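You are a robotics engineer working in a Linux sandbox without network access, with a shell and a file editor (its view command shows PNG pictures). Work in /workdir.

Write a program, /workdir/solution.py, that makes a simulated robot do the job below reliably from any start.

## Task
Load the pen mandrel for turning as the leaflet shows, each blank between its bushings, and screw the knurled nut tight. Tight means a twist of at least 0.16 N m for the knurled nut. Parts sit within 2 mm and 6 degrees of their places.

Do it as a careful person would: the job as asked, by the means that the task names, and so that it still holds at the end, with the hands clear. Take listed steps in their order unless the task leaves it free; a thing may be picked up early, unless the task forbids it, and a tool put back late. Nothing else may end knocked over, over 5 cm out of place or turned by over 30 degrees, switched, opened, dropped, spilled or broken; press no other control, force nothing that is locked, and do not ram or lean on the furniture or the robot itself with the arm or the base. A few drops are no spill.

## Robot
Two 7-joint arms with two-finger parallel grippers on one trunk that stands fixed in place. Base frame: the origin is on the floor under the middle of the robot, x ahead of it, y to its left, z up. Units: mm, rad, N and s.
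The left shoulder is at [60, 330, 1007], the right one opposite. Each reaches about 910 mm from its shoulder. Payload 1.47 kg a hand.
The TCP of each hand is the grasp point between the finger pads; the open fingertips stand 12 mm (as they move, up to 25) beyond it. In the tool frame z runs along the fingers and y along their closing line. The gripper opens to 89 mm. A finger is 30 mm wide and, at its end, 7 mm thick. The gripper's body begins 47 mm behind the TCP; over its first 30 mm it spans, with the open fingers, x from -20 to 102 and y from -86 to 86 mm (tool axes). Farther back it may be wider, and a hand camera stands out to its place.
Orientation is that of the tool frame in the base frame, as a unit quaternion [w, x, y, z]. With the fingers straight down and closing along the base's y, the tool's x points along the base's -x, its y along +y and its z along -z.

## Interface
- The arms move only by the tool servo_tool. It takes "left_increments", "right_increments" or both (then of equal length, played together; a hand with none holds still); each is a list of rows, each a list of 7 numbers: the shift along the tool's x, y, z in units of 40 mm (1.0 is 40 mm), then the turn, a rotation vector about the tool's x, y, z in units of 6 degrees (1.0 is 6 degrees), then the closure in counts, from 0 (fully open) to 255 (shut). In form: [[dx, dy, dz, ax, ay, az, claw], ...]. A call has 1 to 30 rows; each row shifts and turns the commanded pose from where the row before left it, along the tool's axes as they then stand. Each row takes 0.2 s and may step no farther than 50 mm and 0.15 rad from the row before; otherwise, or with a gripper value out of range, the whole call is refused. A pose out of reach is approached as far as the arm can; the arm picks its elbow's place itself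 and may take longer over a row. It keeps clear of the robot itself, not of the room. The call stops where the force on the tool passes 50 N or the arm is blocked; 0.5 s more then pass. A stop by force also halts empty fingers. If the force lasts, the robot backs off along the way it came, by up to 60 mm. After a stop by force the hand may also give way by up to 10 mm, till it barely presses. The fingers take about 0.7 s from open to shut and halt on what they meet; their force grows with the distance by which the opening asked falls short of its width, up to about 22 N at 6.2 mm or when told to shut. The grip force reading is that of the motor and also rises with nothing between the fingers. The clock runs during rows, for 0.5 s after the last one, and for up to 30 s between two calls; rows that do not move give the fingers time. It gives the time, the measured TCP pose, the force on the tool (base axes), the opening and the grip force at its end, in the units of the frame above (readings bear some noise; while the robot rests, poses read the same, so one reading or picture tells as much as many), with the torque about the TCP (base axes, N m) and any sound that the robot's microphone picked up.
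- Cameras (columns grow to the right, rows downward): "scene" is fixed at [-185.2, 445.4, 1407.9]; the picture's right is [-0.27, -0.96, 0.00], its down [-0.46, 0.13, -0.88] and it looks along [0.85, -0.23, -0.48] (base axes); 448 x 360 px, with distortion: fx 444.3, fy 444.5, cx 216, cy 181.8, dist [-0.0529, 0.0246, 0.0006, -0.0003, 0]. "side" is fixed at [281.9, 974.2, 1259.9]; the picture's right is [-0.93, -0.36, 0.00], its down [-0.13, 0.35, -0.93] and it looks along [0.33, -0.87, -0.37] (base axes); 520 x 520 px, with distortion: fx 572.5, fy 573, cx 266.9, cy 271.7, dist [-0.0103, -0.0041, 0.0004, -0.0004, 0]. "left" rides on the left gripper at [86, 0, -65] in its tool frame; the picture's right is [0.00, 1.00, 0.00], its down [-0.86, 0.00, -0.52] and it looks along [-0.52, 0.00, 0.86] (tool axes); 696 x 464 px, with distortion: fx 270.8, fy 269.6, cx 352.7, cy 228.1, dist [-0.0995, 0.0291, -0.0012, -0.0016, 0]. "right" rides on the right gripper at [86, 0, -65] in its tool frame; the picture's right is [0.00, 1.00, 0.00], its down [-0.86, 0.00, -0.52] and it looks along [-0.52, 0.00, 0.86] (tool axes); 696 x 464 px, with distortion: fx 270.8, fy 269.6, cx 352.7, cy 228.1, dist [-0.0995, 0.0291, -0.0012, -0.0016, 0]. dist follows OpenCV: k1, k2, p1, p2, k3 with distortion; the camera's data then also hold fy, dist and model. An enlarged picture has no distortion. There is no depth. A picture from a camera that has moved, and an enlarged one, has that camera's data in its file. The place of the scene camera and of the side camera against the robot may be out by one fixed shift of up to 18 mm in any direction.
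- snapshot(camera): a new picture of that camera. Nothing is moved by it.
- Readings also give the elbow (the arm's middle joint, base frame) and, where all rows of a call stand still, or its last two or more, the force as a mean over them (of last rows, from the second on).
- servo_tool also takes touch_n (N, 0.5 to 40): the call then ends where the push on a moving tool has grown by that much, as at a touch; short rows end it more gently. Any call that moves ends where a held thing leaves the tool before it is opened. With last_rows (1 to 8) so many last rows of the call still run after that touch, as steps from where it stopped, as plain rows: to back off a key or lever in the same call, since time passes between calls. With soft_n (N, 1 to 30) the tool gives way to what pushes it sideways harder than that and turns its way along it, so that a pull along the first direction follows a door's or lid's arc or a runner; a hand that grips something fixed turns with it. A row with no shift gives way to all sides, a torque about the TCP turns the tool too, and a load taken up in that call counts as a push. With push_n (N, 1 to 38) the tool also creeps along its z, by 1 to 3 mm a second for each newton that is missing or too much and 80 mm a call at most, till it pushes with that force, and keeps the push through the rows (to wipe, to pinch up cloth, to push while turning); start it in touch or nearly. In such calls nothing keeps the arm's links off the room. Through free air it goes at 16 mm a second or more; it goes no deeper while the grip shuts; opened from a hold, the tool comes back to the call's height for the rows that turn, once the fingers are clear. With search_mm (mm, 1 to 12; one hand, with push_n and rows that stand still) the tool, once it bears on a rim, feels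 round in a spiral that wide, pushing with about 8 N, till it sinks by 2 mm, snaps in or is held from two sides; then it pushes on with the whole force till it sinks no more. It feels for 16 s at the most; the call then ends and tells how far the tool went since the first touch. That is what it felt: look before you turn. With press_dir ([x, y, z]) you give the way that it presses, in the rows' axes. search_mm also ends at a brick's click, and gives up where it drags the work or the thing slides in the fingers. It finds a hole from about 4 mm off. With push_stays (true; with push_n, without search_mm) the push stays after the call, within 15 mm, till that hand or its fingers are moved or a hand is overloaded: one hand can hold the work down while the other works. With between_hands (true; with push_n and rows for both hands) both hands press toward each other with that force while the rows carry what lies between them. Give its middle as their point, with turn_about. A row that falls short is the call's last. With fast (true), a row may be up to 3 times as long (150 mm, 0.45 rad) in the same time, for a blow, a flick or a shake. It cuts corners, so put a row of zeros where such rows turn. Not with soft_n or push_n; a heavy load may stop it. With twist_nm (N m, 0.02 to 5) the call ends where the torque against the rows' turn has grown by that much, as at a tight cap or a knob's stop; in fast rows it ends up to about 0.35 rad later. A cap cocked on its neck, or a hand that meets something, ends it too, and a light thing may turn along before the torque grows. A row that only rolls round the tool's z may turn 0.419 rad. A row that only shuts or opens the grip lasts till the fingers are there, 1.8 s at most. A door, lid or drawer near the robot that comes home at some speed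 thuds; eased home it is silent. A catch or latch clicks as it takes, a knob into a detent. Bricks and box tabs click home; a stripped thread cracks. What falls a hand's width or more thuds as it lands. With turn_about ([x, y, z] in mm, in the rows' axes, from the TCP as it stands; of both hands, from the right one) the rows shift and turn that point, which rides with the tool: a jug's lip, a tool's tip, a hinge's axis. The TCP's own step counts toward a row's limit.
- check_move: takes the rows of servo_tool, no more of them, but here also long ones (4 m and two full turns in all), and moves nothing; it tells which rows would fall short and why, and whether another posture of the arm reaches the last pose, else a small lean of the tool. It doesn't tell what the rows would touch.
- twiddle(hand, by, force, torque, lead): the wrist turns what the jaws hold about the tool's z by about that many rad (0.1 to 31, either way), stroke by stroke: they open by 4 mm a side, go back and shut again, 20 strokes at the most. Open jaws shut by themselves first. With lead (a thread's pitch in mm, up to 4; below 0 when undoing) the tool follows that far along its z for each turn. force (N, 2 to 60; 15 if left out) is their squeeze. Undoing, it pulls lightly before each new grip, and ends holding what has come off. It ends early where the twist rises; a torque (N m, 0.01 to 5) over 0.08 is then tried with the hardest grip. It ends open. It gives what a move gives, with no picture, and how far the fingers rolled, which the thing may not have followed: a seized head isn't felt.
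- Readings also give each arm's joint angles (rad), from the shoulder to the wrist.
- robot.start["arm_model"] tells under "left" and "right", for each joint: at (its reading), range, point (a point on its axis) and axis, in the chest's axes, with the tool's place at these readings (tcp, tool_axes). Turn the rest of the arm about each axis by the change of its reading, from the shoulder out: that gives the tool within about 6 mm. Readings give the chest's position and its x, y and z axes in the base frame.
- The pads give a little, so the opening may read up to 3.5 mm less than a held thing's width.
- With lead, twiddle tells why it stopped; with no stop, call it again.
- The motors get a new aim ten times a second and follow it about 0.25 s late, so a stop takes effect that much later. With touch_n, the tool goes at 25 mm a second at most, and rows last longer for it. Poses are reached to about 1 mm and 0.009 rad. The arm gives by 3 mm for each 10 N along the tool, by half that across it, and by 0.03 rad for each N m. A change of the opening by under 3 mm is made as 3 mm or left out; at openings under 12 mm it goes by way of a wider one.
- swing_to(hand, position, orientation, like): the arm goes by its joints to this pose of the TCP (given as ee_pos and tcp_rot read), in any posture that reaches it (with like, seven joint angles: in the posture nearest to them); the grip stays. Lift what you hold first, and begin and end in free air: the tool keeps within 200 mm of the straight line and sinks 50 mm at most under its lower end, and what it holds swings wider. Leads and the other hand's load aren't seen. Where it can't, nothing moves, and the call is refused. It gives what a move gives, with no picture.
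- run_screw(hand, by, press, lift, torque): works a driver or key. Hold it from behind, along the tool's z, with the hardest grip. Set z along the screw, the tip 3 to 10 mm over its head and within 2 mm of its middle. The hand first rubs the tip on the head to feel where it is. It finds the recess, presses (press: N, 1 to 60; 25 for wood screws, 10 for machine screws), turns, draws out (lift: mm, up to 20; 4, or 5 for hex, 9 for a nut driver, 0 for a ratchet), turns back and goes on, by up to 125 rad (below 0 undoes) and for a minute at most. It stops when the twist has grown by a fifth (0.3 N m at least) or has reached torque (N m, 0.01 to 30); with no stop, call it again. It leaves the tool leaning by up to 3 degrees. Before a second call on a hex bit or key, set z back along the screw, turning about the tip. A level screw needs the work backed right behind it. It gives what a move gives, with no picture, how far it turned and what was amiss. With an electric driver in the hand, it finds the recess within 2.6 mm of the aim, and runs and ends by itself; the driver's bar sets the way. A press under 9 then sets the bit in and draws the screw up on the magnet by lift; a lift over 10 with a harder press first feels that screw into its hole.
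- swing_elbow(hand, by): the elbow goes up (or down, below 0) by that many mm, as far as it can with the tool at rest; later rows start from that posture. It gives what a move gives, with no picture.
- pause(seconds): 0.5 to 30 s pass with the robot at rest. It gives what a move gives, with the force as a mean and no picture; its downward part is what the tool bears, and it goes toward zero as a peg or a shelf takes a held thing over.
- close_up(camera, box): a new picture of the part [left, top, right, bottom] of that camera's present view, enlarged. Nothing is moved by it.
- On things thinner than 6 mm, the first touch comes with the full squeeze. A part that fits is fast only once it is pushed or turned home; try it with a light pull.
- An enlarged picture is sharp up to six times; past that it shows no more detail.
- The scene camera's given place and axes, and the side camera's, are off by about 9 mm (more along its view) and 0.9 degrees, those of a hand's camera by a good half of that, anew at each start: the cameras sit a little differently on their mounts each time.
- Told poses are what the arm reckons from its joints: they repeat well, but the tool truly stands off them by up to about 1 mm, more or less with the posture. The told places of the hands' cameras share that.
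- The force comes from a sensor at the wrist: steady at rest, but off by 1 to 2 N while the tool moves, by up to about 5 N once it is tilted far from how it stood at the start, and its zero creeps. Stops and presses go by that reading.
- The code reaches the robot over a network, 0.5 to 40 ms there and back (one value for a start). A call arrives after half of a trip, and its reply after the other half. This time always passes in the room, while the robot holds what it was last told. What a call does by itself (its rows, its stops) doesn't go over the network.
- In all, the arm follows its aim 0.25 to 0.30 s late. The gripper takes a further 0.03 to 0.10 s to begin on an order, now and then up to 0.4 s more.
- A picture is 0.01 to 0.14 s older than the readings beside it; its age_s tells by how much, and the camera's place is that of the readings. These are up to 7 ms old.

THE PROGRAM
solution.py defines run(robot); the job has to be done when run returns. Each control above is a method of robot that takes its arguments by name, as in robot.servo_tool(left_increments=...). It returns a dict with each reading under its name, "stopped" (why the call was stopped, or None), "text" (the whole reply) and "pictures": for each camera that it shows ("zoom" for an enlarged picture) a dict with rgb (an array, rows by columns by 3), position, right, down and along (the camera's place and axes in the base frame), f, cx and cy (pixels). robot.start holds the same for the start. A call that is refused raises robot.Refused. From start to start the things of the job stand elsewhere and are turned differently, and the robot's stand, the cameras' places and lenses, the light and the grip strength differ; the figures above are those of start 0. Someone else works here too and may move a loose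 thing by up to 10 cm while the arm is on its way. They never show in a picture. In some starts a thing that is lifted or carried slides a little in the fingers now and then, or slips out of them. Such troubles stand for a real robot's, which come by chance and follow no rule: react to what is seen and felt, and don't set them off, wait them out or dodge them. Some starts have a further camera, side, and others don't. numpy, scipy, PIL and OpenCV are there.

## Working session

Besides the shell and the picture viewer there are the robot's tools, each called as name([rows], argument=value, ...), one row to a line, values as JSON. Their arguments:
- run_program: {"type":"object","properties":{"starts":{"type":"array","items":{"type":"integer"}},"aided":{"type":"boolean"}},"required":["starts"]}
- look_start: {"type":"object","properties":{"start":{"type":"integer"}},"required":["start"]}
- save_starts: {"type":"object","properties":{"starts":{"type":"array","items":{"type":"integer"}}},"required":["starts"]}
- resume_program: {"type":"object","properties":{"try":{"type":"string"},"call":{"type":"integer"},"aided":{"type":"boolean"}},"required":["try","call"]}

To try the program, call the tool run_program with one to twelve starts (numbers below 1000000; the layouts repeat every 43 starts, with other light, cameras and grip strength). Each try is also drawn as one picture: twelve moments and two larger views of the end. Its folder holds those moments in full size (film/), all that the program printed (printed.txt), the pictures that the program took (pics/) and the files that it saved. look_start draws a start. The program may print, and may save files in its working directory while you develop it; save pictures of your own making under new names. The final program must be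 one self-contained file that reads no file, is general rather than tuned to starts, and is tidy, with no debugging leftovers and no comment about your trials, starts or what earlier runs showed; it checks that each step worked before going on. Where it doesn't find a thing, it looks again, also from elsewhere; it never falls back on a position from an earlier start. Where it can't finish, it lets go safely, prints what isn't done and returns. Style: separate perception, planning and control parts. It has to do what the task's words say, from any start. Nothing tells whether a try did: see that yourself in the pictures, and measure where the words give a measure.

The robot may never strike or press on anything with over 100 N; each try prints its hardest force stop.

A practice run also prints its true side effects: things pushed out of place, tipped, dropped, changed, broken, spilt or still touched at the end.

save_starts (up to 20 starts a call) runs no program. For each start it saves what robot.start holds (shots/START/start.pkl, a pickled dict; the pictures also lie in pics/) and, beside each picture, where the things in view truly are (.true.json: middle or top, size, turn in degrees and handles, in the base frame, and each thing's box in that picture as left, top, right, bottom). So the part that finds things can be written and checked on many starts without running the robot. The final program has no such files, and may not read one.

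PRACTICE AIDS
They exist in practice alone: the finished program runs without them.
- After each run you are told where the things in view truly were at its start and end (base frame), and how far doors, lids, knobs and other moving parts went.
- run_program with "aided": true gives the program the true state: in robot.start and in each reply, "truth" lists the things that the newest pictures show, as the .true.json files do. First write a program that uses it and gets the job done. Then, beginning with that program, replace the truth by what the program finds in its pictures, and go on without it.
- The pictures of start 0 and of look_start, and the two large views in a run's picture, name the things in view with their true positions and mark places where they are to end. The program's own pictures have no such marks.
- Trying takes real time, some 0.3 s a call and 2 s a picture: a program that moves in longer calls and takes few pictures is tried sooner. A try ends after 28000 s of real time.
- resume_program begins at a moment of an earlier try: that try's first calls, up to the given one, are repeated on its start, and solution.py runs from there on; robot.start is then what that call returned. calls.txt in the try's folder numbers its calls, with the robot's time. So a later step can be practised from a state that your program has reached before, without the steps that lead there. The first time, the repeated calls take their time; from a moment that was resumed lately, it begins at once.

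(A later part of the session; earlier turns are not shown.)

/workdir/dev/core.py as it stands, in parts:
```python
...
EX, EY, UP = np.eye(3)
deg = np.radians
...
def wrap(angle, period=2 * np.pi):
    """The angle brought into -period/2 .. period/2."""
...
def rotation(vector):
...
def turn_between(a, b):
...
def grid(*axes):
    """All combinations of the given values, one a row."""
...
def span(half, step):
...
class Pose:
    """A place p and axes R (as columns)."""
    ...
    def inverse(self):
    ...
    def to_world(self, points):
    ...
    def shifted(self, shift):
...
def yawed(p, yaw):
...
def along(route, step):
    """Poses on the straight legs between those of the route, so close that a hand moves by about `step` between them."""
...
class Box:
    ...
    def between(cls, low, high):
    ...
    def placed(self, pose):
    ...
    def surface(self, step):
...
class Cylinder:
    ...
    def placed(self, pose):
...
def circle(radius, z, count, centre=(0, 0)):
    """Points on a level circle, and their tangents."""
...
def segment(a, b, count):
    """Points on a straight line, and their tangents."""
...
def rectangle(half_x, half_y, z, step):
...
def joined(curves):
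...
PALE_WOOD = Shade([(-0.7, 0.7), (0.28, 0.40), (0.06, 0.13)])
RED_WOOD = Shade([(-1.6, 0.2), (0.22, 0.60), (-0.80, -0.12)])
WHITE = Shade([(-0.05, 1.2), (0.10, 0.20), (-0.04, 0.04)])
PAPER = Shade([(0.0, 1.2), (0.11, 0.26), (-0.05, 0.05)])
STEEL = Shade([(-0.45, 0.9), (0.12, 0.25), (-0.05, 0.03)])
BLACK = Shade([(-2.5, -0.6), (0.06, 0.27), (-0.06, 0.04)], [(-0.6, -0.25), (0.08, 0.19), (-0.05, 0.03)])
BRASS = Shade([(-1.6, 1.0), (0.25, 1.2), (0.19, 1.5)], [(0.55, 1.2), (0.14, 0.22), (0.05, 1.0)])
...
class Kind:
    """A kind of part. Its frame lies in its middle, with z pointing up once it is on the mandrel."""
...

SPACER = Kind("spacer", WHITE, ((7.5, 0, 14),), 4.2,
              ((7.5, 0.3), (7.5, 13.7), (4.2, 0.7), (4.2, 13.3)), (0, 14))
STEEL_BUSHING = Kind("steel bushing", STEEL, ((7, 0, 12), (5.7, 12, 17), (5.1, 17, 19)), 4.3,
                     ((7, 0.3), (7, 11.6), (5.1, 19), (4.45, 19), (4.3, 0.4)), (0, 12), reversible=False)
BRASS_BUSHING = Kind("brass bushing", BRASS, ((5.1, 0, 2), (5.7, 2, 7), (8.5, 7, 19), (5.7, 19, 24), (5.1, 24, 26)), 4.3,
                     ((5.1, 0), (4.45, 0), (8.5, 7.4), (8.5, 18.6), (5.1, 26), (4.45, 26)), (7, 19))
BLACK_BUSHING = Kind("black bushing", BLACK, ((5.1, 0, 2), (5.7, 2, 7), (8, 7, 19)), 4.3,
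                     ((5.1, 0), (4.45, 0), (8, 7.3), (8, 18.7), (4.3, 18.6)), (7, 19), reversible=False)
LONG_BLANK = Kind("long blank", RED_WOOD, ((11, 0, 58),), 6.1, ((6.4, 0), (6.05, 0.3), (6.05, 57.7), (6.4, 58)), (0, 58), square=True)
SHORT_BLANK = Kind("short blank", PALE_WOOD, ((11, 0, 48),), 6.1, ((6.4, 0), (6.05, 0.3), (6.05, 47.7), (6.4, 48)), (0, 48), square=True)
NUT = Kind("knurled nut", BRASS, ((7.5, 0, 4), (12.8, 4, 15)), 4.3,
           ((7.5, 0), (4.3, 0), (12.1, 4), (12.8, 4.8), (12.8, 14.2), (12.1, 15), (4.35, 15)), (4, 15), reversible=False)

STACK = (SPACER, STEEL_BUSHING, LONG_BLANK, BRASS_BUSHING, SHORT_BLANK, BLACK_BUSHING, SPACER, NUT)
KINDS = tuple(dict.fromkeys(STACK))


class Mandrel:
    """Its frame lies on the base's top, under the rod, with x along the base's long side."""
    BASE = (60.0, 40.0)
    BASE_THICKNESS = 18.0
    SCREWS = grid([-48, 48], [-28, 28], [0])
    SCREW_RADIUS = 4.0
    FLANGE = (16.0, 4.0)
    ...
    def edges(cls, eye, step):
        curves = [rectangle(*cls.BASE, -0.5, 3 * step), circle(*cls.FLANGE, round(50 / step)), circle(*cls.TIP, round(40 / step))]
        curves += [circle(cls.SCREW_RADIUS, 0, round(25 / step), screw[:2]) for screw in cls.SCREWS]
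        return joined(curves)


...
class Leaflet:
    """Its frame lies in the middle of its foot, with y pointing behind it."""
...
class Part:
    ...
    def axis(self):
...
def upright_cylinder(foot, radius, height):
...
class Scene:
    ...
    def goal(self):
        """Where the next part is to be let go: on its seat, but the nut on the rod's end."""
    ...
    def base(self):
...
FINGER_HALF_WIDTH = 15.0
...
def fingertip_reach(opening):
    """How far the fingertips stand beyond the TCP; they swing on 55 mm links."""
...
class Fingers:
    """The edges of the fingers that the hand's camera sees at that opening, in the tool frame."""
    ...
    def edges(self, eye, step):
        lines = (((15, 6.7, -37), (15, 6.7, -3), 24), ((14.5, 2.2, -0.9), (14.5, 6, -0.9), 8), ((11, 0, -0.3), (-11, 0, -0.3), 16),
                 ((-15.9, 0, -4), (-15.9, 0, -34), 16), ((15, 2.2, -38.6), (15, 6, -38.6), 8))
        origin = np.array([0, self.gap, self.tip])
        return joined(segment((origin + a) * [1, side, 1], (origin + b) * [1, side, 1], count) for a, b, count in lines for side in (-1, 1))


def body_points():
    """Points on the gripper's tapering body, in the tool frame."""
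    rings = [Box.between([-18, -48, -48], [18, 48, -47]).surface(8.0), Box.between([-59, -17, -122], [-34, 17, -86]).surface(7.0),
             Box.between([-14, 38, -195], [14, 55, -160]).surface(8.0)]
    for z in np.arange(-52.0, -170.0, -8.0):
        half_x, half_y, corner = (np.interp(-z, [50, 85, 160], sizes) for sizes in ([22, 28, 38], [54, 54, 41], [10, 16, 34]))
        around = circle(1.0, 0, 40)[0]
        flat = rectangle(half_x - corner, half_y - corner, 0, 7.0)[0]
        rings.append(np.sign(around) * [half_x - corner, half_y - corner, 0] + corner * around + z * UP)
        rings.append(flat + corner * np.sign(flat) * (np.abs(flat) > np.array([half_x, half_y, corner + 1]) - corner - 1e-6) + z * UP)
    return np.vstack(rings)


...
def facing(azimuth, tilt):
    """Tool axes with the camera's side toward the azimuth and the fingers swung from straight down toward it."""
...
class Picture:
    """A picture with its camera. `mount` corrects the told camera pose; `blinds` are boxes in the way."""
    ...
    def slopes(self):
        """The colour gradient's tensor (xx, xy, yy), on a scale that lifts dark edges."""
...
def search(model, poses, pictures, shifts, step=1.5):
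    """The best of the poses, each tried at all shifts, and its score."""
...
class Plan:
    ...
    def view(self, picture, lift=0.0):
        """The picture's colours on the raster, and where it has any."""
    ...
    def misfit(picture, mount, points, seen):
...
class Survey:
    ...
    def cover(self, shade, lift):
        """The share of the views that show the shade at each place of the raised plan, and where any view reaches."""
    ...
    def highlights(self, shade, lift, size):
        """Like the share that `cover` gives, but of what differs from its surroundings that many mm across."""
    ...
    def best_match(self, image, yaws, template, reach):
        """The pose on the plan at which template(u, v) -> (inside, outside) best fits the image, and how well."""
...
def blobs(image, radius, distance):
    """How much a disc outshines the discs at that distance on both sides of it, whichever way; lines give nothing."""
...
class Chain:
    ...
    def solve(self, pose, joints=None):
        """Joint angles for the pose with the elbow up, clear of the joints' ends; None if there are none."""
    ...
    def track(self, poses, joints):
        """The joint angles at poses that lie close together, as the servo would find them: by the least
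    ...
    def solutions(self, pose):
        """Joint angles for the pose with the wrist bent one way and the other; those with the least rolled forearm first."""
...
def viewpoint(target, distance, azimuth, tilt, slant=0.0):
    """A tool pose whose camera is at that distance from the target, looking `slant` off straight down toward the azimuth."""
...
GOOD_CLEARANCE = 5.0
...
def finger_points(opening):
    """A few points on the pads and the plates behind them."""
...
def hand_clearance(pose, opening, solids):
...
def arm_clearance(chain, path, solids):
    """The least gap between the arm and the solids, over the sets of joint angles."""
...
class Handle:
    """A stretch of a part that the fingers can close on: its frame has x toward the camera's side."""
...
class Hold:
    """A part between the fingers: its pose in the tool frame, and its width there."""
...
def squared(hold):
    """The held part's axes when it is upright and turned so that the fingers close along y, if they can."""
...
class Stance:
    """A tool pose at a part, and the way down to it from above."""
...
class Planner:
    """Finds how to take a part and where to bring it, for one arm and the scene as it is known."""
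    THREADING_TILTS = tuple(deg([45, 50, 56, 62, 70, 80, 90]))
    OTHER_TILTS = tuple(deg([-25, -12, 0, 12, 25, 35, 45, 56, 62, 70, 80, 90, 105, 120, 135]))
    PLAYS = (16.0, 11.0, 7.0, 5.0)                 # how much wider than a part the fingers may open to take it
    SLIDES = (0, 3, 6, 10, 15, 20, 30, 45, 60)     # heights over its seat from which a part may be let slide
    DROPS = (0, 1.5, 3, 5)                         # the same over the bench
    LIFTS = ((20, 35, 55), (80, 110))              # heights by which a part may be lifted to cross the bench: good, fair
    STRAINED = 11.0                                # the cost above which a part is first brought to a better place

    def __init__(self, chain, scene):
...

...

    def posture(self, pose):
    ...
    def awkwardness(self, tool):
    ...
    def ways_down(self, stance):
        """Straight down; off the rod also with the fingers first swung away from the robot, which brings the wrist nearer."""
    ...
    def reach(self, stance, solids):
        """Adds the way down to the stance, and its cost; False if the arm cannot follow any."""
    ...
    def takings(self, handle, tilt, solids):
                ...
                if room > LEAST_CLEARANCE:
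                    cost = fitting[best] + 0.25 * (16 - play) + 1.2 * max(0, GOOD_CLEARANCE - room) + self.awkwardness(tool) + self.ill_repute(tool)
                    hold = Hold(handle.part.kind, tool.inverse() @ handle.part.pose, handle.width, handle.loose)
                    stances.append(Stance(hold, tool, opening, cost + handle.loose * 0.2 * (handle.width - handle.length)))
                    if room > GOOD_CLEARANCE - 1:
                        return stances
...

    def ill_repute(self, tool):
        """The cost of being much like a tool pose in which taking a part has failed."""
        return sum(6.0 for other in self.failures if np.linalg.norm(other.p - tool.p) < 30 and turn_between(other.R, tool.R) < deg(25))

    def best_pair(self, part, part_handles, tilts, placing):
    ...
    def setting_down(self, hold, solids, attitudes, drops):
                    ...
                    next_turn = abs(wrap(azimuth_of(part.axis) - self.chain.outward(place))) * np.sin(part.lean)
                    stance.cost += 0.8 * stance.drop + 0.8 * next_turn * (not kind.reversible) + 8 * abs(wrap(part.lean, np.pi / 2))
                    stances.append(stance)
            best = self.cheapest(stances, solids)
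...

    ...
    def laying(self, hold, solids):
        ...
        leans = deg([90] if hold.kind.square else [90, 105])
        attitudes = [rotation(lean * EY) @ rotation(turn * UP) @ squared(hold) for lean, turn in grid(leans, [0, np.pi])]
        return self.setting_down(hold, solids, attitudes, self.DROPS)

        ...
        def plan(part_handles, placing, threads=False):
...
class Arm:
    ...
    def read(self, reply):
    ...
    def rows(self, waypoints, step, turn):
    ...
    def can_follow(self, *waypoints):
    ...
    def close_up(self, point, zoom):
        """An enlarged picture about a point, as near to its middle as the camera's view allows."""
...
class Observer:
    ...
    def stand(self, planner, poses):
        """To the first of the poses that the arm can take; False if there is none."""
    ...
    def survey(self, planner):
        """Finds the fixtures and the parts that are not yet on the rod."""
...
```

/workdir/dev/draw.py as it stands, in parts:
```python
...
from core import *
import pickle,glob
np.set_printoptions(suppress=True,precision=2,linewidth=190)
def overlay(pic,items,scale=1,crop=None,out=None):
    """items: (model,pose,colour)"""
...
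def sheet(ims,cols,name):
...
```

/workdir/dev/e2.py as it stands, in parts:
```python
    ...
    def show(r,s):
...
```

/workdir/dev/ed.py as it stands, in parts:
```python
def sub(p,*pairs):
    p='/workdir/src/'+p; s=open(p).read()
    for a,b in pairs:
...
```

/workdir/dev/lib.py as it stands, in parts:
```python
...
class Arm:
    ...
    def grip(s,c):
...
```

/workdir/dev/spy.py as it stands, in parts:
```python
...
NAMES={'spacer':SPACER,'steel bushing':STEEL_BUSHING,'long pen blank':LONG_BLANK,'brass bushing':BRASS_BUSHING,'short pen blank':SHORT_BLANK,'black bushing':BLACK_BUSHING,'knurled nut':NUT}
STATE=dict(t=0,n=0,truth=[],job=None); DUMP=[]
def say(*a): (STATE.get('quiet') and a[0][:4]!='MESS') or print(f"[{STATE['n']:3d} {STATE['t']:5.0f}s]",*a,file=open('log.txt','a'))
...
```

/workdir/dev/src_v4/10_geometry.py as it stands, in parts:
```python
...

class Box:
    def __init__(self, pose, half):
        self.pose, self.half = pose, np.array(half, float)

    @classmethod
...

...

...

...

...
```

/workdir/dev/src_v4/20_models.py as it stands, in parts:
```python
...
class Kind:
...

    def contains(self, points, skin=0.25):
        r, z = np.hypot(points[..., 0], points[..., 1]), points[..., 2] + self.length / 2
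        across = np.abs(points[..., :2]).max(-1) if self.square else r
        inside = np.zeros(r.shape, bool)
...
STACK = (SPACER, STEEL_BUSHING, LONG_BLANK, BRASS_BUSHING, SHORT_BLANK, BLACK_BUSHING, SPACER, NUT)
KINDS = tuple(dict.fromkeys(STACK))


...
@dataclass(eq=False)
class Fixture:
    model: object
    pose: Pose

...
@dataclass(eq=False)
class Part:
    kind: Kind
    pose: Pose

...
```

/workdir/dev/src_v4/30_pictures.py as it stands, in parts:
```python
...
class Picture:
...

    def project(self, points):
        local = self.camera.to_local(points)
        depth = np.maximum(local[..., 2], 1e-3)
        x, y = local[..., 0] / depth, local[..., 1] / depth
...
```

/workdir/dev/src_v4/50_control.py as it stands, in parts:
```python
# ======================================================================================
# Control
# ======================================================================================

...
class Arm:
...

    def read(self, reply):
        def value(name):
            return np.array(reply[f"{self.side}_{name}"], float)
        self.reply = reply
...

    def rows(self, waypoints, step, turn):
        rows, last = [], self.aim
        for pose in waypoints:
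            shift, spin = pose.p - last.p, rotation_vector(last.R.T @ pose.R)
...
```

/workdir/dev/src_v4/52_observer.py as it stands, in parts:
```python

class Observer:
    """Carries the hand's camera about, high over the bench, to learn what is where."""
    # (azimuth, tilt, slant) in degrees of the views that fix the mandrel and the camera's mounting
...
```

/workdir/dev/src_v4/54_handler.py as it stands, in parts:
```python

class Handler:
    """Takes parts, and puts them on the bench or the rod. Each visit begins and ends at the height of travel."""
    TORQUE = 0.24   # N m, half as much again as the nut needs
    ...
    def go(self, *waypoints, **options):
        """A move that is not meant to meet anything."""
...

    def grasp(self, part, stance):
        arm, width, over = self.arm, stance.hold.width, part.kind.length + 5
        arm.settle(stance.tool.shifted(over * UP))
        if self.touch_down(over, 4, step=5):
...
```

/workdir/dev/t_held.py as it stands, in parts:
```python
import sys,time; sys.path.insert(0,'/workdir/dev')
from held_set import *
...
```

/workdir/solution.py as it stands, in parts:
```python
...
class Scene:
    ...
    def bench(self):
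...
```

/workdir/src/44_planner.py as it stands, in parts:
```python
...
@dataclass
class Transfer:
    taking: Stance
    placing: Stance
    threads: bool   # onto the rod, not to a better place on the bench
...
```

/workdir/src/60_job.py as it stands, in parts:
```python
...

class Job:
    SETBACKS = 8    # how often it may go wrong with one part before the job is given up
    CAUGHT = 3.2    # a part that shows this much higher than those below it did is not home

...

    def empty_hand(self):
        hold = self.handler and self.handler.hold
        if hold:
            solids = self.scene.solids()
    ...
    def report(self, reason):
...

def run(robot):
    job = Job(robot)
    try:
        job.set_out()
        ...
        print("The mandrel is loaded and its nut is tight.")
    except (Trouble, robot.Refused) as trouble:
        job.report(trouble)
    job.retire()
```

```bash
cd /workdir/dev && cp core.py /tmp/core_before.py && cat > /tmp/e3.py <<'EOF'
import sys; sys.path.insert(0,'/workdir/dev')
from ed import *
def lines(p,edits):
    """edits: {(first,last) or line: text}"""
    p='/workdir/src/'+p; L=open(p).read().split('\n')
    for k in sorted(edits,key=lambda k:-(k if isinstance(k,int) else k[0])):
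        a,b=(k,k) if isinstance(k,int) else k
        L[a-1:b]=edits[k].strip('\n').split('\n')
    open(p,'w').write('\n'.join(L))
lines('10_geometry.py',{103:'''    """Poses on the straight legs of the route, so close that a hand moves by about `step` between them."""'''})
lines('20_models.py',{
106:'''                corners = grid([-radius, radius], [-radius, radius])
                curves += [segment((x, y, z0), (x, y, z1), count) for x, y in corners]''',
(114,125):'''
SPACER = Kind(
    "spacer", WHITE, barrels=((7.5, 0, 14),), bore=4.2, band=(0, 14),
    rims=((7.5, 0.3), (7.5, 13.7), (4.2, 0.7), (4.2, 13.3)))
STEEL_BUSHING = Kind(
    "steel bushing", STEEL, barrels=((7, 0, 12), (5.7, 12, 17), (5.1, 17, 19)), bore=4.3, band=(0, 12),
    rims=((7, 0.3), (7, 11.6), (5.1, 19), (4.45, 19), (4.3, 0.4)), reversible=False)
BRASS_BUSHING = Kind(
    "brass bushing", BRASS, barrels=((5.1, 0, 2), (5.7, 2, 7), (8.5, 7, 19), (5.7, 19, 24), (5.1, 24, 26)), bore=4.3,
    band=(7, 19), rims=((5.1, 0), (4.45, 0), (8.5, 7.4), (8.5, 18.6), (5.1, 26), (4.45, 26)))
BLACK_BUSHING = Kind(
    "black bushing", BLACK, barrels=((5.1, 0, 2), (5.7, 2, 7), (8, 7, 19)), bore=4.3, band=(7, 19),
    rims=((5.1, 0), (4.45, 0), (8, 7.3), (8, 18.7), (4.3, 18.6)), reversible=False)
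LONG_BLANK = Kind(
    "long blank", RED_WOOD, barrels=((11, 0, 58),), bore=6.1, band=(0, 58),
    rims=((6.4, 0), (6.05, 0.3), (6.05, 57.7), (6.4, 58)), square=True)
SHORT_BLANK = Kind(
    "short blank", PALE_WOOD, barrels=((11, 0, 48),), bore=6.1, band=(0, 48),
    rims=((6.4, 0), (6.05, 0.3), (6.05, 47.7), (6.4, 48)), square=True)
NUT = Kind(
    "knurled nut", BRASS, barrels=((7.5, 0, 4), (12.8, 4, 15)), bore=4.3, band=(4, 15),
    rims=((7.5, 0), (4.3, 0), (12.1, 4), (12.8, 4.8), (12.8, 14.2), (12.1, 15), (4.35, 15)), reversible=False)
''',
146:'''        curves = [rectangle(*cls.BASE, -0.5, 3 * step),
                  circle(*cls.FLANGE, round(50 / step)), circle(*cls.TIP, round(40 / step))]''',
192:'''        prop = Box(Pose([0, 145, 130]), [cls.HALF_WIDTH + 15, 60, 135])
        return [sheet.placed(Pose([0, 0, 0], rotation(-cls.LEAN * EX))), prop]''',
(289,291):'''        foot, rod = self.mandrel.p, (Mandrel.ROD_RADIUS, Mandrel.TIP[1])
        solids = [Box(Pose([foot[0], foot[1], self.bench - 100]), [1500, 1500, 100]), self.base()]
        solids += [upright_cylinder(foot, *size) for size in (Mandrel.FLANGE, Mandrel.COLLAR, rod)]''',
314:'''        knuckle = np.array([0, side * (gap + 11), tip - 49])
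        elbow = np.array([0, side * (51 + 0.75 * gap), tip - 76 - 0.3 * gap])''',
(331,334):'''        lines = (((15, 6.7, -37), (15, 6.7, -3), 24),
                 ((14.5, 2.2, -0.9), (14.5, 6, -0.9), 8),
                 ((11, 0, -0.3), (-11, 0, -0.3), 16),
                 ((-15.9, 0, -4), (-15.9, 0, -34), 16),
                 ((15, 2.2, -38.6), (15, 6, -38.6), 8))
        origin = np.array([0, self.gap, self.tip])
        return joined(segment((origin + a) * [1, side, 1], (origin + b) * [1, side, 1], count)
                      for a, b, count in lines for side in (-1, 1))''',
(339,346):'''    rings = [Box.between([-18, -48, -48], [18, 48, -47]).surface(8.0),
             Box.between([-59, -17, -122], [-34, 17, -86]).surface(7.0),
             Box.between([-14, 38, -195], [14, 55, -160]).surface(8.0)]
    sections = ([22, 28, 38], [54, 54, 41], [10, 16, 34])
    for z in np.arange(-52.0, -170.0, -8.0):
        half_x, half_y, corner = (np.interp(-z, [50, 85, 160], sizes) for sizes in sections)
        core = np.array([half_x - corner, half_y - corner, 0])
        around, flat = circle(1.0, 0, 40)[0], rectangle(core[0], core[1], 0, 7.0)[0]
        rings.append(np.sign(around) * core + corner * around + z * UP)
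        rings.append(flat + corner * np.sign(flat) * (np.abs(flat) > core - 1e-6) + z * UP)'''})
lines('30_pictures.py',{
168:'''            stiffness = slopes.T @ (w[:, None] * slopes) + np.eye(6)
            update = np.linalg.solve(stiffness, slopes.T @ (w * gaps) - change / freedom)''',
194:'''    weights = (kernel / kernel.sum()).astype(np.float32)
    return cv2.filter2D(image.astype(np.float32), -1, weights, borderType=cv2.BORDER_CONSTANT)'''})
lines('32_mandrel.py',{
20:'''            likeness = wood ** 2 * np.clip(wood - middle + 0.2, 0, 0.7) * np.clip(around + 0.2, 0, 1)
            vote += ndimage.gaussian_filter(likeness, 4 / step)''',
(73,78):'''        points, mount = yawed(x[:3], x[3]).to_world(Mandrel.LANDMARKS), x[4:]
        return np.concatenate(
            [misfit(picture, mount, points, pose.to_world(Mandrel.LANDMARKS)) / 0.3 for picture, pose in sightings]
            + [misfit(picture, mount, known, seen) / 0.12 for picture, known, seen in anchors]
            + [mount[:3] / [6, 6, 20], mount[3:] / 0.012])

    scales = [1, 1, 1, 0.01, 1, 1, 1, 0.005, 0.005, 0.005]
    x = least_squares(residuals, np.r_[first.p, first.yaw, np.zeros(6)], loss="soft_l1", x_scale=scales).x'''})
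lines('34_bench.py',{
62:'''        """Where a thing can be: on the plate or within `overhang` of its left end, and not behind the leaflet."""''',
104:'''    yaws, reach = deg(np.arange(0, 180, 5)), np.hypot(*slab.half) + 20
    guess, merit = survey.best_match(area * np.where(seen, wood, 0.4), yaws, template, reach)''',
(121,122):'''    paper = survey.cover(PAPER, 0)[0] * (survey.plan.local[..., 1] > -30)
    pose, merit = survey.best_match(paper, span(deg(44), deg(2)), template, Leaflet.HALF_WIDTH + 40)'''})
lines('36_parts.py',{
(88,89):'''        layers = {lift: self.survey.highlights(kind.shade, lift, 80 if kind.square else 38) for lift in weights}
        merit = self.on_bench * np.max([weights[lift] * blobs(layers[lift], *sizes) for lift in weights], axis=0)'''})
lines('38_checks.py',{
(31,32):'''    on_picture, on_model = (KDTree(points).query_ball_point(points, 1.6, return_length=True)
                            for points in (pixels + offsets[:, None] * normals, pixels))
    return float((sureness * np.exp(-0.5 * (offsets / play) ** 2) / on_picture - 0.3 / on_model).sum() * 3.2 / scale)''',
42:'''    hull = cv2.convexHull(pixels.round().astype(np.int32))
    within = cv2.fillConvexPoly(np.zeros(picture.rgb.shape[:2], np.uint8), hull, 1)''',
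87:'''    shifts = grid(span(2.4, 0.3), np.arange(-3.5, 14, 0.3)) @ [sideways, UP]
    pose, score = search(model, poses, [picture], shifts, step=0.7)'''})
lines('40_kinematics.py',{
8:'''    WRIST_BACK, WRIST_ASIDE = 247.0, 76.0                       # from the TCP, along and across the tool
    WRIST_REACH = 645.0                                         # from the shoulder''',
42:'''        """The least change of the joints toward the pose, each drawn to zero by `pull`, and how far off they are."""''',
72:'''            near_end = (np.abs(joints[:, None] - self.limits).min(1) < self.MARGIN / 2).any()
            if error > 0.01 or near_end or joints[3] < self.MARGIN[3]:''',
78:'''        """Joint angles for the pose with the wrist bent one way and the other; the least rolled forearm first."""''',
88:'''    """A tool pose whose camera sees the target from that distance, `slant` off straight down toward the azimuth."""'''})
lines('42_grips.py',{
16:'''    spheres = [(np.vstack([box.surface(step) for box in boxes]), room) for boxes, step, room in groups]
    return spheres + [(body_points(), 3.5)]''',
57:'''    middles = np.vstack([flange, (flange[1] + points[5]) / 2, wrist, forearm, points[3]])
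    return middles, np.repeat([45, 48, 62, 70], [5, 9, 5, 1])''',
(79,80):'''        R, corner = facing(0, self.tilt), [-FINGER_HALF_WIDTH, 0, fingertip_reach(self.width)]
        return Pose([self.ahead, 0, self.up - self.length / 2] - R @ corner, R)''',
86:'''        across = ahead * np.cos(self.tilt) + up * np.sin(self.tilt)
        behind = up * np.cos(self.tilt) - ahead * np.sin(self.tilt)''',
93:'''        lacking = max(0.0, wanted - self.contact)
        return 0.8 * lacking + 0.1 * abs(self.up - foot) + 0.02 * abs(self.ahead) + 0.1 * off_centre''',
125:'''        width, length = 2 * kind.radius, kind.band[1] - kind.band[0]
        found += [Handle(held, frame @ yawed([0, 0, 0], spin), width, length) for spin in spins]''',
(133,136):'''    R = np.stack([across, part.axis, np.cross(across, part.axis)], 1)
    return [Handle(part, Pose(part.pose.p, R * [side, side, 1]), kind.length, face)
            for side in (-1, 1) if abs(part.axis[2]) < 0.6]
'''})
lines('50_control.py',{
56:'''                increments = np.r_[axes.T @ shift / self.ROW_SHIFT, spin / self.ROW_TURN] / count
                rows.append([*increments.tolist(), self.claw])''',
93:'''        """To a pose high in free air with the elbow up, if need be by way of a relaxed posture; True once there."""''',
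155:'''        view = dict(self.lens, rgb=np.zeros((1, 1, 3)), position=camera.p)
        view.update(zip(("right", "down", "along"), camera.R.T))'''})
lines('52_observer.py',{
45:'''        picture = Picture(arm.close_up(arm.pose.to_world([0, 0, 8]), 2.2).shot)
        fingers, tool = Fingers(arm.opening), arm.pose''',
(97,98):'''            ways = ((outward + share * aside, slant + more) for share, more in ((1, 0), (0.6, 0.15), (0.3, 0.3)))
            poses = (viewpoint(place, 390 / np.cos(lean), azimuth, lean + deg(25), lean) for azimuth, lean in ways)
            if self.stand(planner, poses):'''})
lines('54_handler.py',{
89:'''        """Looks at the part, brings its pose up to date and closes on it; False if the stance does not suit it."""''',
128:'''        routes = ((route, goal) for route, goal in routes if arm.can_follow(*route, goal.tool, *goal.way[::-1]))'''})
lines('44_planner.py',{
(60,64):'''    PLAYS = (16.0, 11.0, 7.0, 5.0)              # how much wider than a part the fingers may open to take it
    SLIDES = (0, 3, 6, 10, 15, 20, 30, 45, 60)  # heights over its seat from which a part may be let slide
    DROPS = (0, 1.5, 3, 5)                      # the same over the bench
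    LIFTS = ((20, 35, 55), (80, 110))           # heights at which a part may cross the bench: good, fair
    STRAINED = 11.0                             # the cost above which a part is first brought to a better place''',
81:'''        """Straight down; off the rod also with the fingers first swung outward, which brings the wrist nearer."""''',
(91,103):'''        def room_for_hand(poses):
            return (hand_clearance(pose, stance.opening, solids) for pose in poses)

        postures = self.chain.solutions(stance.tool)
        if not postures or min(room_for_hand(stance.tool.shifted(lift * UP) for lift in (20, 45, 75, 110))) < 0:
            return False
        for (detours, way), joints in product(enumerate(self.ways_down(stance)), postures):
            path = self.chain.track(along([stance.tool, *way[::-1]], 30.0), joints)
            if path is None:
                continue
            travel, room = np.abs(np.diff(path, axis=0)).sum(0).max(), arm_clearance(self.chain, path[::2], solids)
            if travel < 1.6 and room > 3 and (not detours or min(room_for_hand(along(way, 50.0))) > 8):
                stance.way, stance.joints = way, path[-1]
                strain = max(0.0, travel - 1.0) + max(0.0, 0.7 - path[:, 3].min())
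                stance.cost += 2.0 * strain + 0.2 * max(0.0, 20 - room) + 0.5 * detours
                return True
        return False''',
122:'''        places = handle.frame.to_world([grip.tool.p for grip in options])
        costs = np.array([grip.cost for grip in options])
        shut = handle.length if handle.loose else handle.width''',
125:'''            fingers = np.vstack([finger_points(opening), finger_points(shut)]) @ R.T''',
(138,140):'''                    cost = fitting[best] + 0.25 * (16 - play) + 1.2 * max(0, GOOD_CLEARANCE - room)
                    cost += self.awkwardness(tool) + self.ill_repute(tool) + 0.2 * (handle.width - shut)
                    hold = Hold(handle.part.kind, tool.inverse() @ handle.part.pose, handle.width, handle.loose)
                    stances.append(Stance(hold, tool, opening, cost))''',
149:'''        return sum(6.0 for other in self.failures
                   if np.linalg.norm(other.p - tool.p) < 30 and turn_between(other.R, tool.R) < deg(25))''',
(170,171):'''                if goal and taking.cost + goal.cost < best[0] and self.reach(taking, solids):
                    best = min(best, (taking.cost + goal.cost, (taking, goal)), key=lambda entry: entry[0])''',
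177:'''        """The lowest stance, of those `drops` over the target, in which the hand has room to let go; or None."""''',
240:'''                    stance.cost += 0.8 * stance.drop + 0.8 * next_turn * (not kind.reversible)
                    stance.cost += 8 * abs(wrap(part.lean, np.pi / 2))''',
253:'''        attitudes = [rotation(lean * EY) @ rotation(turn * UP) @ squared(hold)
                     for lean, turn in grid(leans, [0, np.pi])]''',
288:'''        """Clear routes for the held part from the tool pose, low ones first, each with the stance it leads to."""''',
(309,311):'''        """Whether the arm, from these joint angles, gets along the route with room and no quick turn of a joint."""
        path = self.chain.track(along(route, 25.0), joints)
        if path is None:
            return False
        return np.abs(np.diff(path, axis=0)).max() < 0.35 and arm_clearance(self.chain, path[2:], solids) > 20'''})
EOF
python3 /tmp/e3.py && ./build.sh && awk 'length>120' ../solution.py; diff /tmp/core_before.py core.py | grep '^<' | wc -l; diff /tmp/core_before.py core.py | grep '^<' | awk 'length<=122' | cut -c1-110
```

```text
92
< SPACER = Kind("spacer", WHITE, ((7.5, 0, 14),), 4.2,
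<               ((7.5, 0.3), (7.5, 13.7), (4.2, 0.7), (4.2, 13.3)), (0, 14))
< STEEL_BUSHING = Kind("steel bushing", STEEL, ((7, 0, 12), (5.7, 12, 17), (5.1, 17, 19)), 4.3,
<                      ((7, 0.3), (7, 11.6), (5.1, 19), (4.45, 19), (4.3, 0.4)), (0, 12), reversible=False)
<                      ((5.1, 0), (4.45, 0), (8.5, 7.4), (8.5, 18.6), (5.1, 26), (4.45, 26)), (7, 19))
< BLACK_BUSHING = Kind("black bushing", BLACK, ((5.1, 0, 2), (5.7, 2, 7), (8, 7, 19)), 4.3,
<                      ((5.1, 0), (4.45, 0), (8, 7.3), (8, 18.7), (4.3, 18.6)), (7, 19), reversible=False)
< NUT = Kind("knurled nut", BRASS, ((7.5, 0, 4), (12.8, 4, 15)), 4.3,
<         foot = self.mandrel.p
<                  ((-15.9, 0, -4), (-15.9, 0, -34), 16), ((15, 2.2, -38.6), (15, 6, -38.6), 8))
<         around = circle(1.0, 0, 40)[0]
<         flat = rectangle(half_x - corner, half_y - corner, 0, 7.0)[0]
<         rings.append(np.sign(around) * [half_x - corner, half_y - corner, 0] + corner * around + z * UP)
<         points = yawed(x[:3], x[3]).to_world(Mandrel.LANDMARKS)
<                               + [misfit(picture, x[4:], known, seen) / 0.12 for picture, known, seen in anch
<                               + [x[4:7] / [6, 6, 20], x[7:] / 0.012])
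<     paper, _ = survey.cover(PAPER, 0)
<                                         for lift, weight in weights.items()], axis=0)
<     return float((sureness * np.exp(-0.5 * (offsets / play) ** 2) / crowds[0] - 0.3 / crowds[1]).sum() * 3.2
<         R = facing(0, self.tilt)
< 
< 
<     PLAYS = (16.0, 11.0, 7.0, 5.0)                 # how much wider than a part the fingers may open to take
<     SLIDES = (0, 3, 6, 10, 15, 20, 30, 45, 60)     # heights over its seat from which a part may be let slid
<     DROPS = (0, 1.5, 3, 5)                         # the same over the bench
<     STRAINED = 11.0                                # the cost above which a part is first brought to a bette
<             travel, room = np.abs(np.diff(path, axis=0)).sum(0), arm_clearance(self.chain, path[::2], solids
<                     best = (taking.cost + goal.cost, (taking, goal))
<                                     for share, more in ((1, 0), (0.6, 0.15), (0.3, 0.3)))):
```

```bash
cd /workdir/dev && cat > /tmp/e4.py <<'EOF'
import sys,glob,re; sys.path.insert(0,'/workdir/dev')
from ed import *
bar='# '+'='*86+'\n'
sub('50_control.py',('# Control\n','# Control: one arm\n'))
sub('52_observer.py',('class Observer:',bar+'# Control: looking about\n'+bar+'\nclass Observer:'))
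sub('54_handler.py',('class Handler:',bar+'# Control: handling the parts\n'+bar+'\nclass Handler:'))
sub('60_job.py',('''class Job:
''','''class Job:
    """The order of the steps, and what to do when one of them goes wrong."""
'''),('''    def empty_hand(self):
''','''    def empty_hand(self):
        """Puts what the hand still holds down on the bench."""
'''),('''    except (Trouble, robot.Refused) as trouble:
        job.report(trouble)
''','''    except Exception as trouble:
        job.report(trouble)
'''))
for f in sorted(glob.glob('/workdir/src/*.py')):
    s=open(f).read().strip('\n')+'\n'
    s=re.sub(r'\n{4,}','\n\n\n',s)
    open(f,'w').write(s if '00_' in f else '\n\n'+s)
EOF
python3 /tmp/e4.py && ./build.sh && cat > lint.py <<'EOF'
import ast,re,collections
s=open('/workdir/solution.py').read(); t=ast.parse(s)
names=collections.Counter(re.findall(r'[A-Za-z_]\w*',s))
for n in ast.walk(t):
    if isinstance(n,(ast.FunctionDef,ast.ClassDef)) and names[n.name]<2 and not n.name.startswith('__'): print('unused',n.name)
    if isinstance(n,ast.Name) and isinstance(n.ctx,ast.Store) and n.id.isupper() and names[n.id]<2: print('unused',n.id)
    if isinstance(n,ast.alias) and names[n.asname or n.name]<2: print('unused import',n.name)
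    if isinstance(n,ast.FunctionDef):
        st={x.id for x in ast.walk(n) if isinstance(x,ast.Name) and isinstance(x.ctx,ast.Store)}|{a.arg for a in n.args.args}
        ld={x.id for x in ast.walk(n) if isinstance(x,ast.Name) and isinstance(x.ctx,ast.Load)}
        if st-ld-{'_','self','cls'}: print('unused local',n.name,st-ld-{'_','self','cls'})
print('no docstring:',[n.name for n in ast.walk(t) if isinstance(n,(ast.FunctionDef,ast.ClassDef)) and not ast.get_docstring(n) and not n.name.startswith('__') and n.end_lineno-n.lineno>4])
print(len(s.split('\n')),'lines; longest',max(map(len,s.split('\n'))),'trailing',len(re.findall(r' +\n',s)),'prints',re.findall(r'print\(.*',s),re.findall(r'open\(|pickle|truth',s))
EOF
python3 lint.py; export OMP_NUM_THREADS=1 OPENBLAS_NUM_THREADS=1; (timeout 500 python3 t_drop2.py 0 80 > /tmp/b0.txt &  timeout 500 python3 t_drop2.py 1 80 > /tmp/b1.txt; wait); for k in 0 1; do diff <(sed 's/ [0-9]*s$//' /tmp/a$k.txt) <(sed 's/ [0-9]*s$//' /tmp/b$k.txt); done; python3 t_329.py 0
```

```text
unused local spot_mandrel {'vote'}
unused KINDS
unused local edges {'eye'}
unused local edges {'eye', 'step'}
unused local edges {'eye'}
unused local edges {'eye', 'step'}
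no docstring: ['Box', 'Fixture', 'Part', 'Transfer', 'run', 'contains', 'edges', 'project', 'residuals', 'tones', 'fitted', 'read', 'rows', 'grasp']
2541 lines; longest 120 trailing 0 prints ['print(f"Not done: {reason}. Still to be fitted: {\', \'.join(kind.name for kind in left)}.")', 'print(f"Not cleared away: {trouble}.")', 'print("The mandrel is loaded and its nut is tight.")'] []
10
9s [('long b', 0.49, 2), ('knurle', 0.52, 3), ('brass ', 0.44, 1), ('short ', 0.42, 1), ('spacer', 0.5, 2), ('black ', 0.59, 1), ('steel ', 0.41, 2)]
11s [('long b', 0.57, 2), ('knurle', 0.46, 2), ('brass ', 0.44, 1), ('short ', 0.5, 2), ('black ', 0.51, 2), ('steel ', 0.4, 1)]
12s [('long b', 0.54, 2), ('knurle', 0.47, 2), ('brass ', 0.44, 1), ('short ', 0.51, 1), ('black ', 0.58, 1), ('steel ', 0.4, 1), ('spacer', 0.2, 123), ('spacer', 0.16, 247)]
```

```bash
cd /workdir/dev && cat > /tmp/e5.py <<'EOF'
import sys; sys.path.insert(0,'/workdir/dev')
from ed import *
sub('20_models.py',('KINDS = tuple(dict.fromkeys(STACK))\n',''),
('class Fixture:\n','class Fixture:\n    """A thing on the bench that is to stay where it is."""\n'),
('class Part:\n','class Part:\n    """A thing that goes on the rod."""\n'),
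('    def contains(self, points, skin=0.25):\n','    def contains(self, points, skin=0.25):\n        """Which of the points, in its own frame, lie deeper in it than `skin`."""\n'))
sub('10_geometry.py',('class Box:\n','class Box:\n    """Its pose lies in its middle; `half` holds its half sizes."""\n\n'))
sub('44_planner.py',('class Transfer:\n','class Transfer:\n    """One part\'s way from where it rests to where it is let go."""\n'))
sub('30_pictures.py',('    def project(self, points):\n','    def project(self, points):\n        """The pixels at which the points show."""\n'))
sub('50_control.py',('    def read(self, reply):\n','    def read(self, reply):\n        """Takes over this arm\'s readings from a reply."""\n'),
('    def rows(self, waypoints, step, turn):\n','    def rows(self, waypoints, step, turn):\n        """The rows that lead from the present aim through the waypoints, none longer than `step` and `turn`."""\n'))
sub('54_handler.py',('    def grasp(self, part, stance):\n','    def grasp(self, part, stance):\n        """Feels down into the stance and closes the fingers, which must then stand as wide as the part."""\n'))
sub('60_job.py',('def run(robot):\n','def run(robot):\n    """Does the job; whatever stops it, the hands end empty and clear, and what is left undone is printed."""\n'))
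s=open('draw.py').read().replace('import pickle,glob\n','import pickle,glob\nKINDS=tuple(dict.fromkeys(STACK))\n',1); open('draw.py','w').write(s)
s=open('spy.py').read().replace('STATE=dict(','KINDS=tuple(dict.fromkeys(STACK))\nSTATE=dict(',1); open('spy.py','w').write(s)
EOF
python3 /tmp/e5.py && ./build.sh && python3 lint.py && cp ../solution.py final_candidate1.py && rm -rf src_v5 && cp -r ../src src_v5
```

```text
unused local spot_mandrel {'vote'}
unused local edges {'eye'}
unused local edges {'eye', 'step'}
unused local edges {'eye'}
unused local edges {'eye', 'step'}
no docstring: ['edges', 'residuals', 'tones', 'fitted']
2551 lines; longest 120 trailing 0 prints ['print(f"Not done: {reason}. Still to be fitted: {\', \'.join(kind.name for kind in left)}.")', 'print(f"Not cleared away: {trouble}.")', 'print("The mandrel is loaded and its nut is tight.")'] []
```

run_program(starts=[331,332,333,334,335,336])

```text
start 331: the program ran to its end; ended at 576 s after 281 calls; force stops 0; side effects: none; picture: runs/044_start331/film.png
truly, at the start (base frame, mm): spacer middle [768.0, 277.0, 737.0], turned 170.0 degrees; steel bushing middle [451.0, 459.0, 754.0], turned 82.0 degrees; long pen blank middle [716.0, 233.0, 759.0], turned -107.0 degrees; brass bushing middle [487.0, 414.0, 758.0], turned -61.0 degrees; short pen blank middle [782.0, 125.0, 769.0], turned -79.0 degrees; black bushing middle [511.0, 370.0, 754.0], turned -61.0 degrees; spacer middle [564.0, 513.0, 737.0], turned 144.0 degrees; knurled nut middle [557.0, 395.0, 752.0], turned -61.0 degrees
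truly, at the end (base frame, mm): spacer middle [663.0, 310.0, 771.0], turned -176.0 degrees; steel bushing middle [663.0, 309.0, 787.0], turned 96.0 degrees; long pen blank middle [663.0, 309.0, 819.0], turned -135.0 degrees; brass bushing middle [663.0, 310.0, 854.0], turned -73.0 degrees; short pen blank middle [663.0, 310.0, 884.0], turned -45.0 degrees; black bushing middle [663.0, 310.0, 910.0], turned -39.0 degrees; spacer middle [663.0, 310.0, 927.0], turned 160.0 degrees; knurled nut middle [663.0, 310.0, 942.0], turned 154.0 degrees
The mandrel is loaded and its nut is tight.

start 332: the program ran to its end; ended at 595 s after 268 calls; force stops 0; side effects: none; picture: runs/044_start332/film.png
truly, at the start (base frame, mm): spacer middle [474.0, 532.0, 737.0], turned -66.0 degrees; steel bushing middle [451.0, 427.0, 754.0], turned -46.0 degrees; long pen blank middle [709.0, 245.0, 759.0], turned 112.0 degrees; brass bushing middle [486.0, 391.0, 758.0], turned -46.0 degrees; short pen blank middle [725.0, 119.0, 769.0], turned -50.0 degrees; black bushing middle [508.0, 362.0, 754.0], turned 42.0 degrees; spacer middle [526.0, 559.0, 737.0], turned 80.0 degrees; knurled nut middle [558.0, 391.0, 752.0], turned -46.0 degrees
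truly, at the end (base frame, mm): spacer middle [663.0, 310.0, 927.0], turned -140.0 degrees; steel bushing middle [663.0, 310.0, 787.0], turned -92.0 degrees; long pen blank middle [664.0, 310.0, 819.0], turned 45.0 degrees; brass bushing middle [663.0, 310.0, 854.0], turned 0.0 degrees; short pen blank middle [663.0, 310.0, 884.0], turned 45.0 degrees; black bushing middle [663.0, 310.0, 910.0], turned 22.0 degrees; spacer middle [663.0, 310.0, 771.0], turned 4.0 degrees; knurled nut middle [663.0, 310.0, 942.0], turned 172.0 degrees
The mandrel is loaded and its nut is tight.

start 333: the program ran to its end; ended at 552 s after 254 calls; force stops 0; side effects: none; picture: runs/044_start333/film.png
truly, at the start (base frame, mm): spacer middle [598.0, -132.0, 737.0], turned -79.0 degrees; steel bushing middle [649.0, 6.0, 754.0], turned -90.0 degrees; long pen blank middle [714.0, -348.0, 774.0], turned -62.0 degrees; brass bushing middle [659.0, -34.0, 758.0], turned 131.0 degrees; short pen blank middle [703.0, -399.0, 769.0], turned 136.0 degrees; black bushing middle [649.0, -94.0, 754.0], turned -90.0 degrees; spacer middle [569.0, 29.0, 737.0], turned -144.0 degrees; knurled nut middle [701.0, -94.0, 752.0], turned -90.0 degrees
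truly, at the end (base frame, mm): spacer middle [688.0, -250.0, 771.0], turned -82.0 degrees; steel bushing middle [688.0, -250.0, 787.0], turned -89.0 degrees; long pen blank middle [688.0, -250.0, 819.0], turned -2.0 degrees; brass bushing middle [688.0, -250.0, 854.0], turned 131.0 degrees; short pen blank middle [688.0, -250.0, 884.0], turned 177.0 degrees; black bushing middle [688.0, -250.0, 910.0], turned -94.0 degrees; spacer middle [688.0, -250.0, 927.0], turned -149.0 degrees; knurled nut middle [688.0, -250.0, 942.0], turned 110.0 degrees
The mandrel is loaded and its nut is tight.

start 334: the program ran to its end; ended at 567 s after 255 calls; force stops 0; side effects: none; picture: runs/044_start334/film.png
truly, at the start (base frame, mm): spacer middle [540.0, 289.0, 737.0], turned 145.0 degrees; steel bushing middle [472.0, 436.0, 754.0], turned -45.0 degrees; long pen blank middle [653.0, 170.0, 774.0], turned -66.0 degrees; brass bushing middle [507.0, 401.0, 758.0], turned -45.0 degrees; short pen blank middle [677.0, 115.0, 769.0], turned -66.0 degrees; black bushing middle [542.0, 349.0, 754.0], turned -140.0 degrees; spacer middle [417.0, 437.0, 737.0], turned -67.0 degrees; knurled nut middle [579.0, 402.0, 752.0], turned -45.0 degrees
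truly, at the end (base frame, mm): spacer middle [663.0, 310.0, 771.0], turned 151.0 degrees; steel bushing middle [663.0, 310.0, 788.0], turned -90.0 degrees; long pen blank middle [663.0, 310.0, 819.0], turned -45.0 degrees; brass bushing middle [663.0, 310.0, 854.0], turned -59.0 degrees; short pen blank middle [664.0, 310.0, 884.0], turned -45.0 degrees; black bushing middle [663.0, 310.0, 910.0], turned -179.0 degrees; spacer middle [663.0, 310.0, 927.0], turned -23.0 degrees; knurled nut middle [663.0, 310.0, 941.0], turned -163.0 degrees
The mandrel is loaded and its nut is tight.

start 335: the program ran to its end; ended at 579 s after 261 calls; force stops 0; side effects: none; picture: runs/044_start335/film.png
truly, at the start (base frame, mm): spacer middle [655.0, 223.0, 737.0], turned 71.0 degrees; steel bushing middle [496.0, 432.0, 754.0], turned -134.0 degrees; long pen blank middle [739.0, 132.0, 774.0], turned -141.0 degrees; brass bushing middle [501.0, 383.0, 758.0], turned -65.0 degrees; short pen blank middle [749.0, 75.0, 769.0], turned -62.0 degrees; black bushing middle [522.0, 338.0, 754.0], turned -65.0 degrees; spacer middle [479.0, 506.0, 737.0], turned -179.0 degrees; knurled nut middle [569.0, 360.0, 752.0], turned -65.0 degrees
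truly, at the end (base frame, mm): spacer middle [663.0, 310.0, 771.0], turned 56.0 degrees; steel bushing middle [663.0, 310.0, 788.0], turned -145.0 degrees; long pen blank middle [664.0, 310.0, 819.0], turned -135.0 degrees; brass bushing middle [663.0, 309.0, 854.0], turned -109.0 degrees; short pen blank middle [664.0, 309.0, 884.0], turned 45.0 degrees; black bushing middle [664.0, 310.0, 910.0], turned -86.0 degrees; spacer middle [664.0, 309.0, 927.0], turned 136.0 degrees; knurled nut middle [663.0, 310.0, 941.0], turned 171.0 degrees
The mandrel is loaded and its nut is tight.

start 336: the program ran to its end; ended at 617 s after 444 calls; force stops 0; side effects: pen spacer1 on the floor; picture: runs/044_start336/film.png
truly, at the start (base frame, mm): spacer middle [488.0, 288.0, 737.0], turned -114.0 degrees; steel bushing middle [489.0, 415.0, 754.0], turned -122.0 degrees; long pen blank middle [642.0, 190.0, 774.0], turned -41.0 degrees; brass bushing middle [509.0, 382.0, 758.0], turned -43.0 degrees; short pen blank middle [687.0, 151.0, 769.0], turned -41.0 degrees; black bushing middle [545.0, 348.0, 754.0], turned -43.0 degrees; spacer middle [687.0, 234.0, 737.0], turned -31.0 degrees; knurled nut middle [581.0, 386.0, 752.0], turned -43.0 degrees; bushing board middle [526.0, 401.0, 743.0], turned -43.0 degrees; kit tray middle [363.0, 624.0, 748.0], turned -45.0 degrees
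truly, at the end (base frame, mm): spacer middle [663.0, 309.0, 771.0], turned -138.0 degrees; steel bushing middle [663.0, 309.0, 787.0], turned -138.0 degrees; long pen blank middle [663.0, 309.0, 819.0], turned -45.0 degrees; brass bushing middle [663.0, 310.0, 854.0], turned -86.0 degrees; short pen blank middle [663.0, 310.0, 884.0], turned 45.0 degrees; black bushing middle [663.0, 310.0, 910.0], turned -25.0 degrees; spacer middle [347.0, 545.0, 7.0], turned -44.0 degrees; knurled nut middle [580.0, 386.0, 752.0], turned -43.0 degrees
Not done: the spacer cannot be taken where it lies. Still to be fitted: spacer, knurled nut.
```

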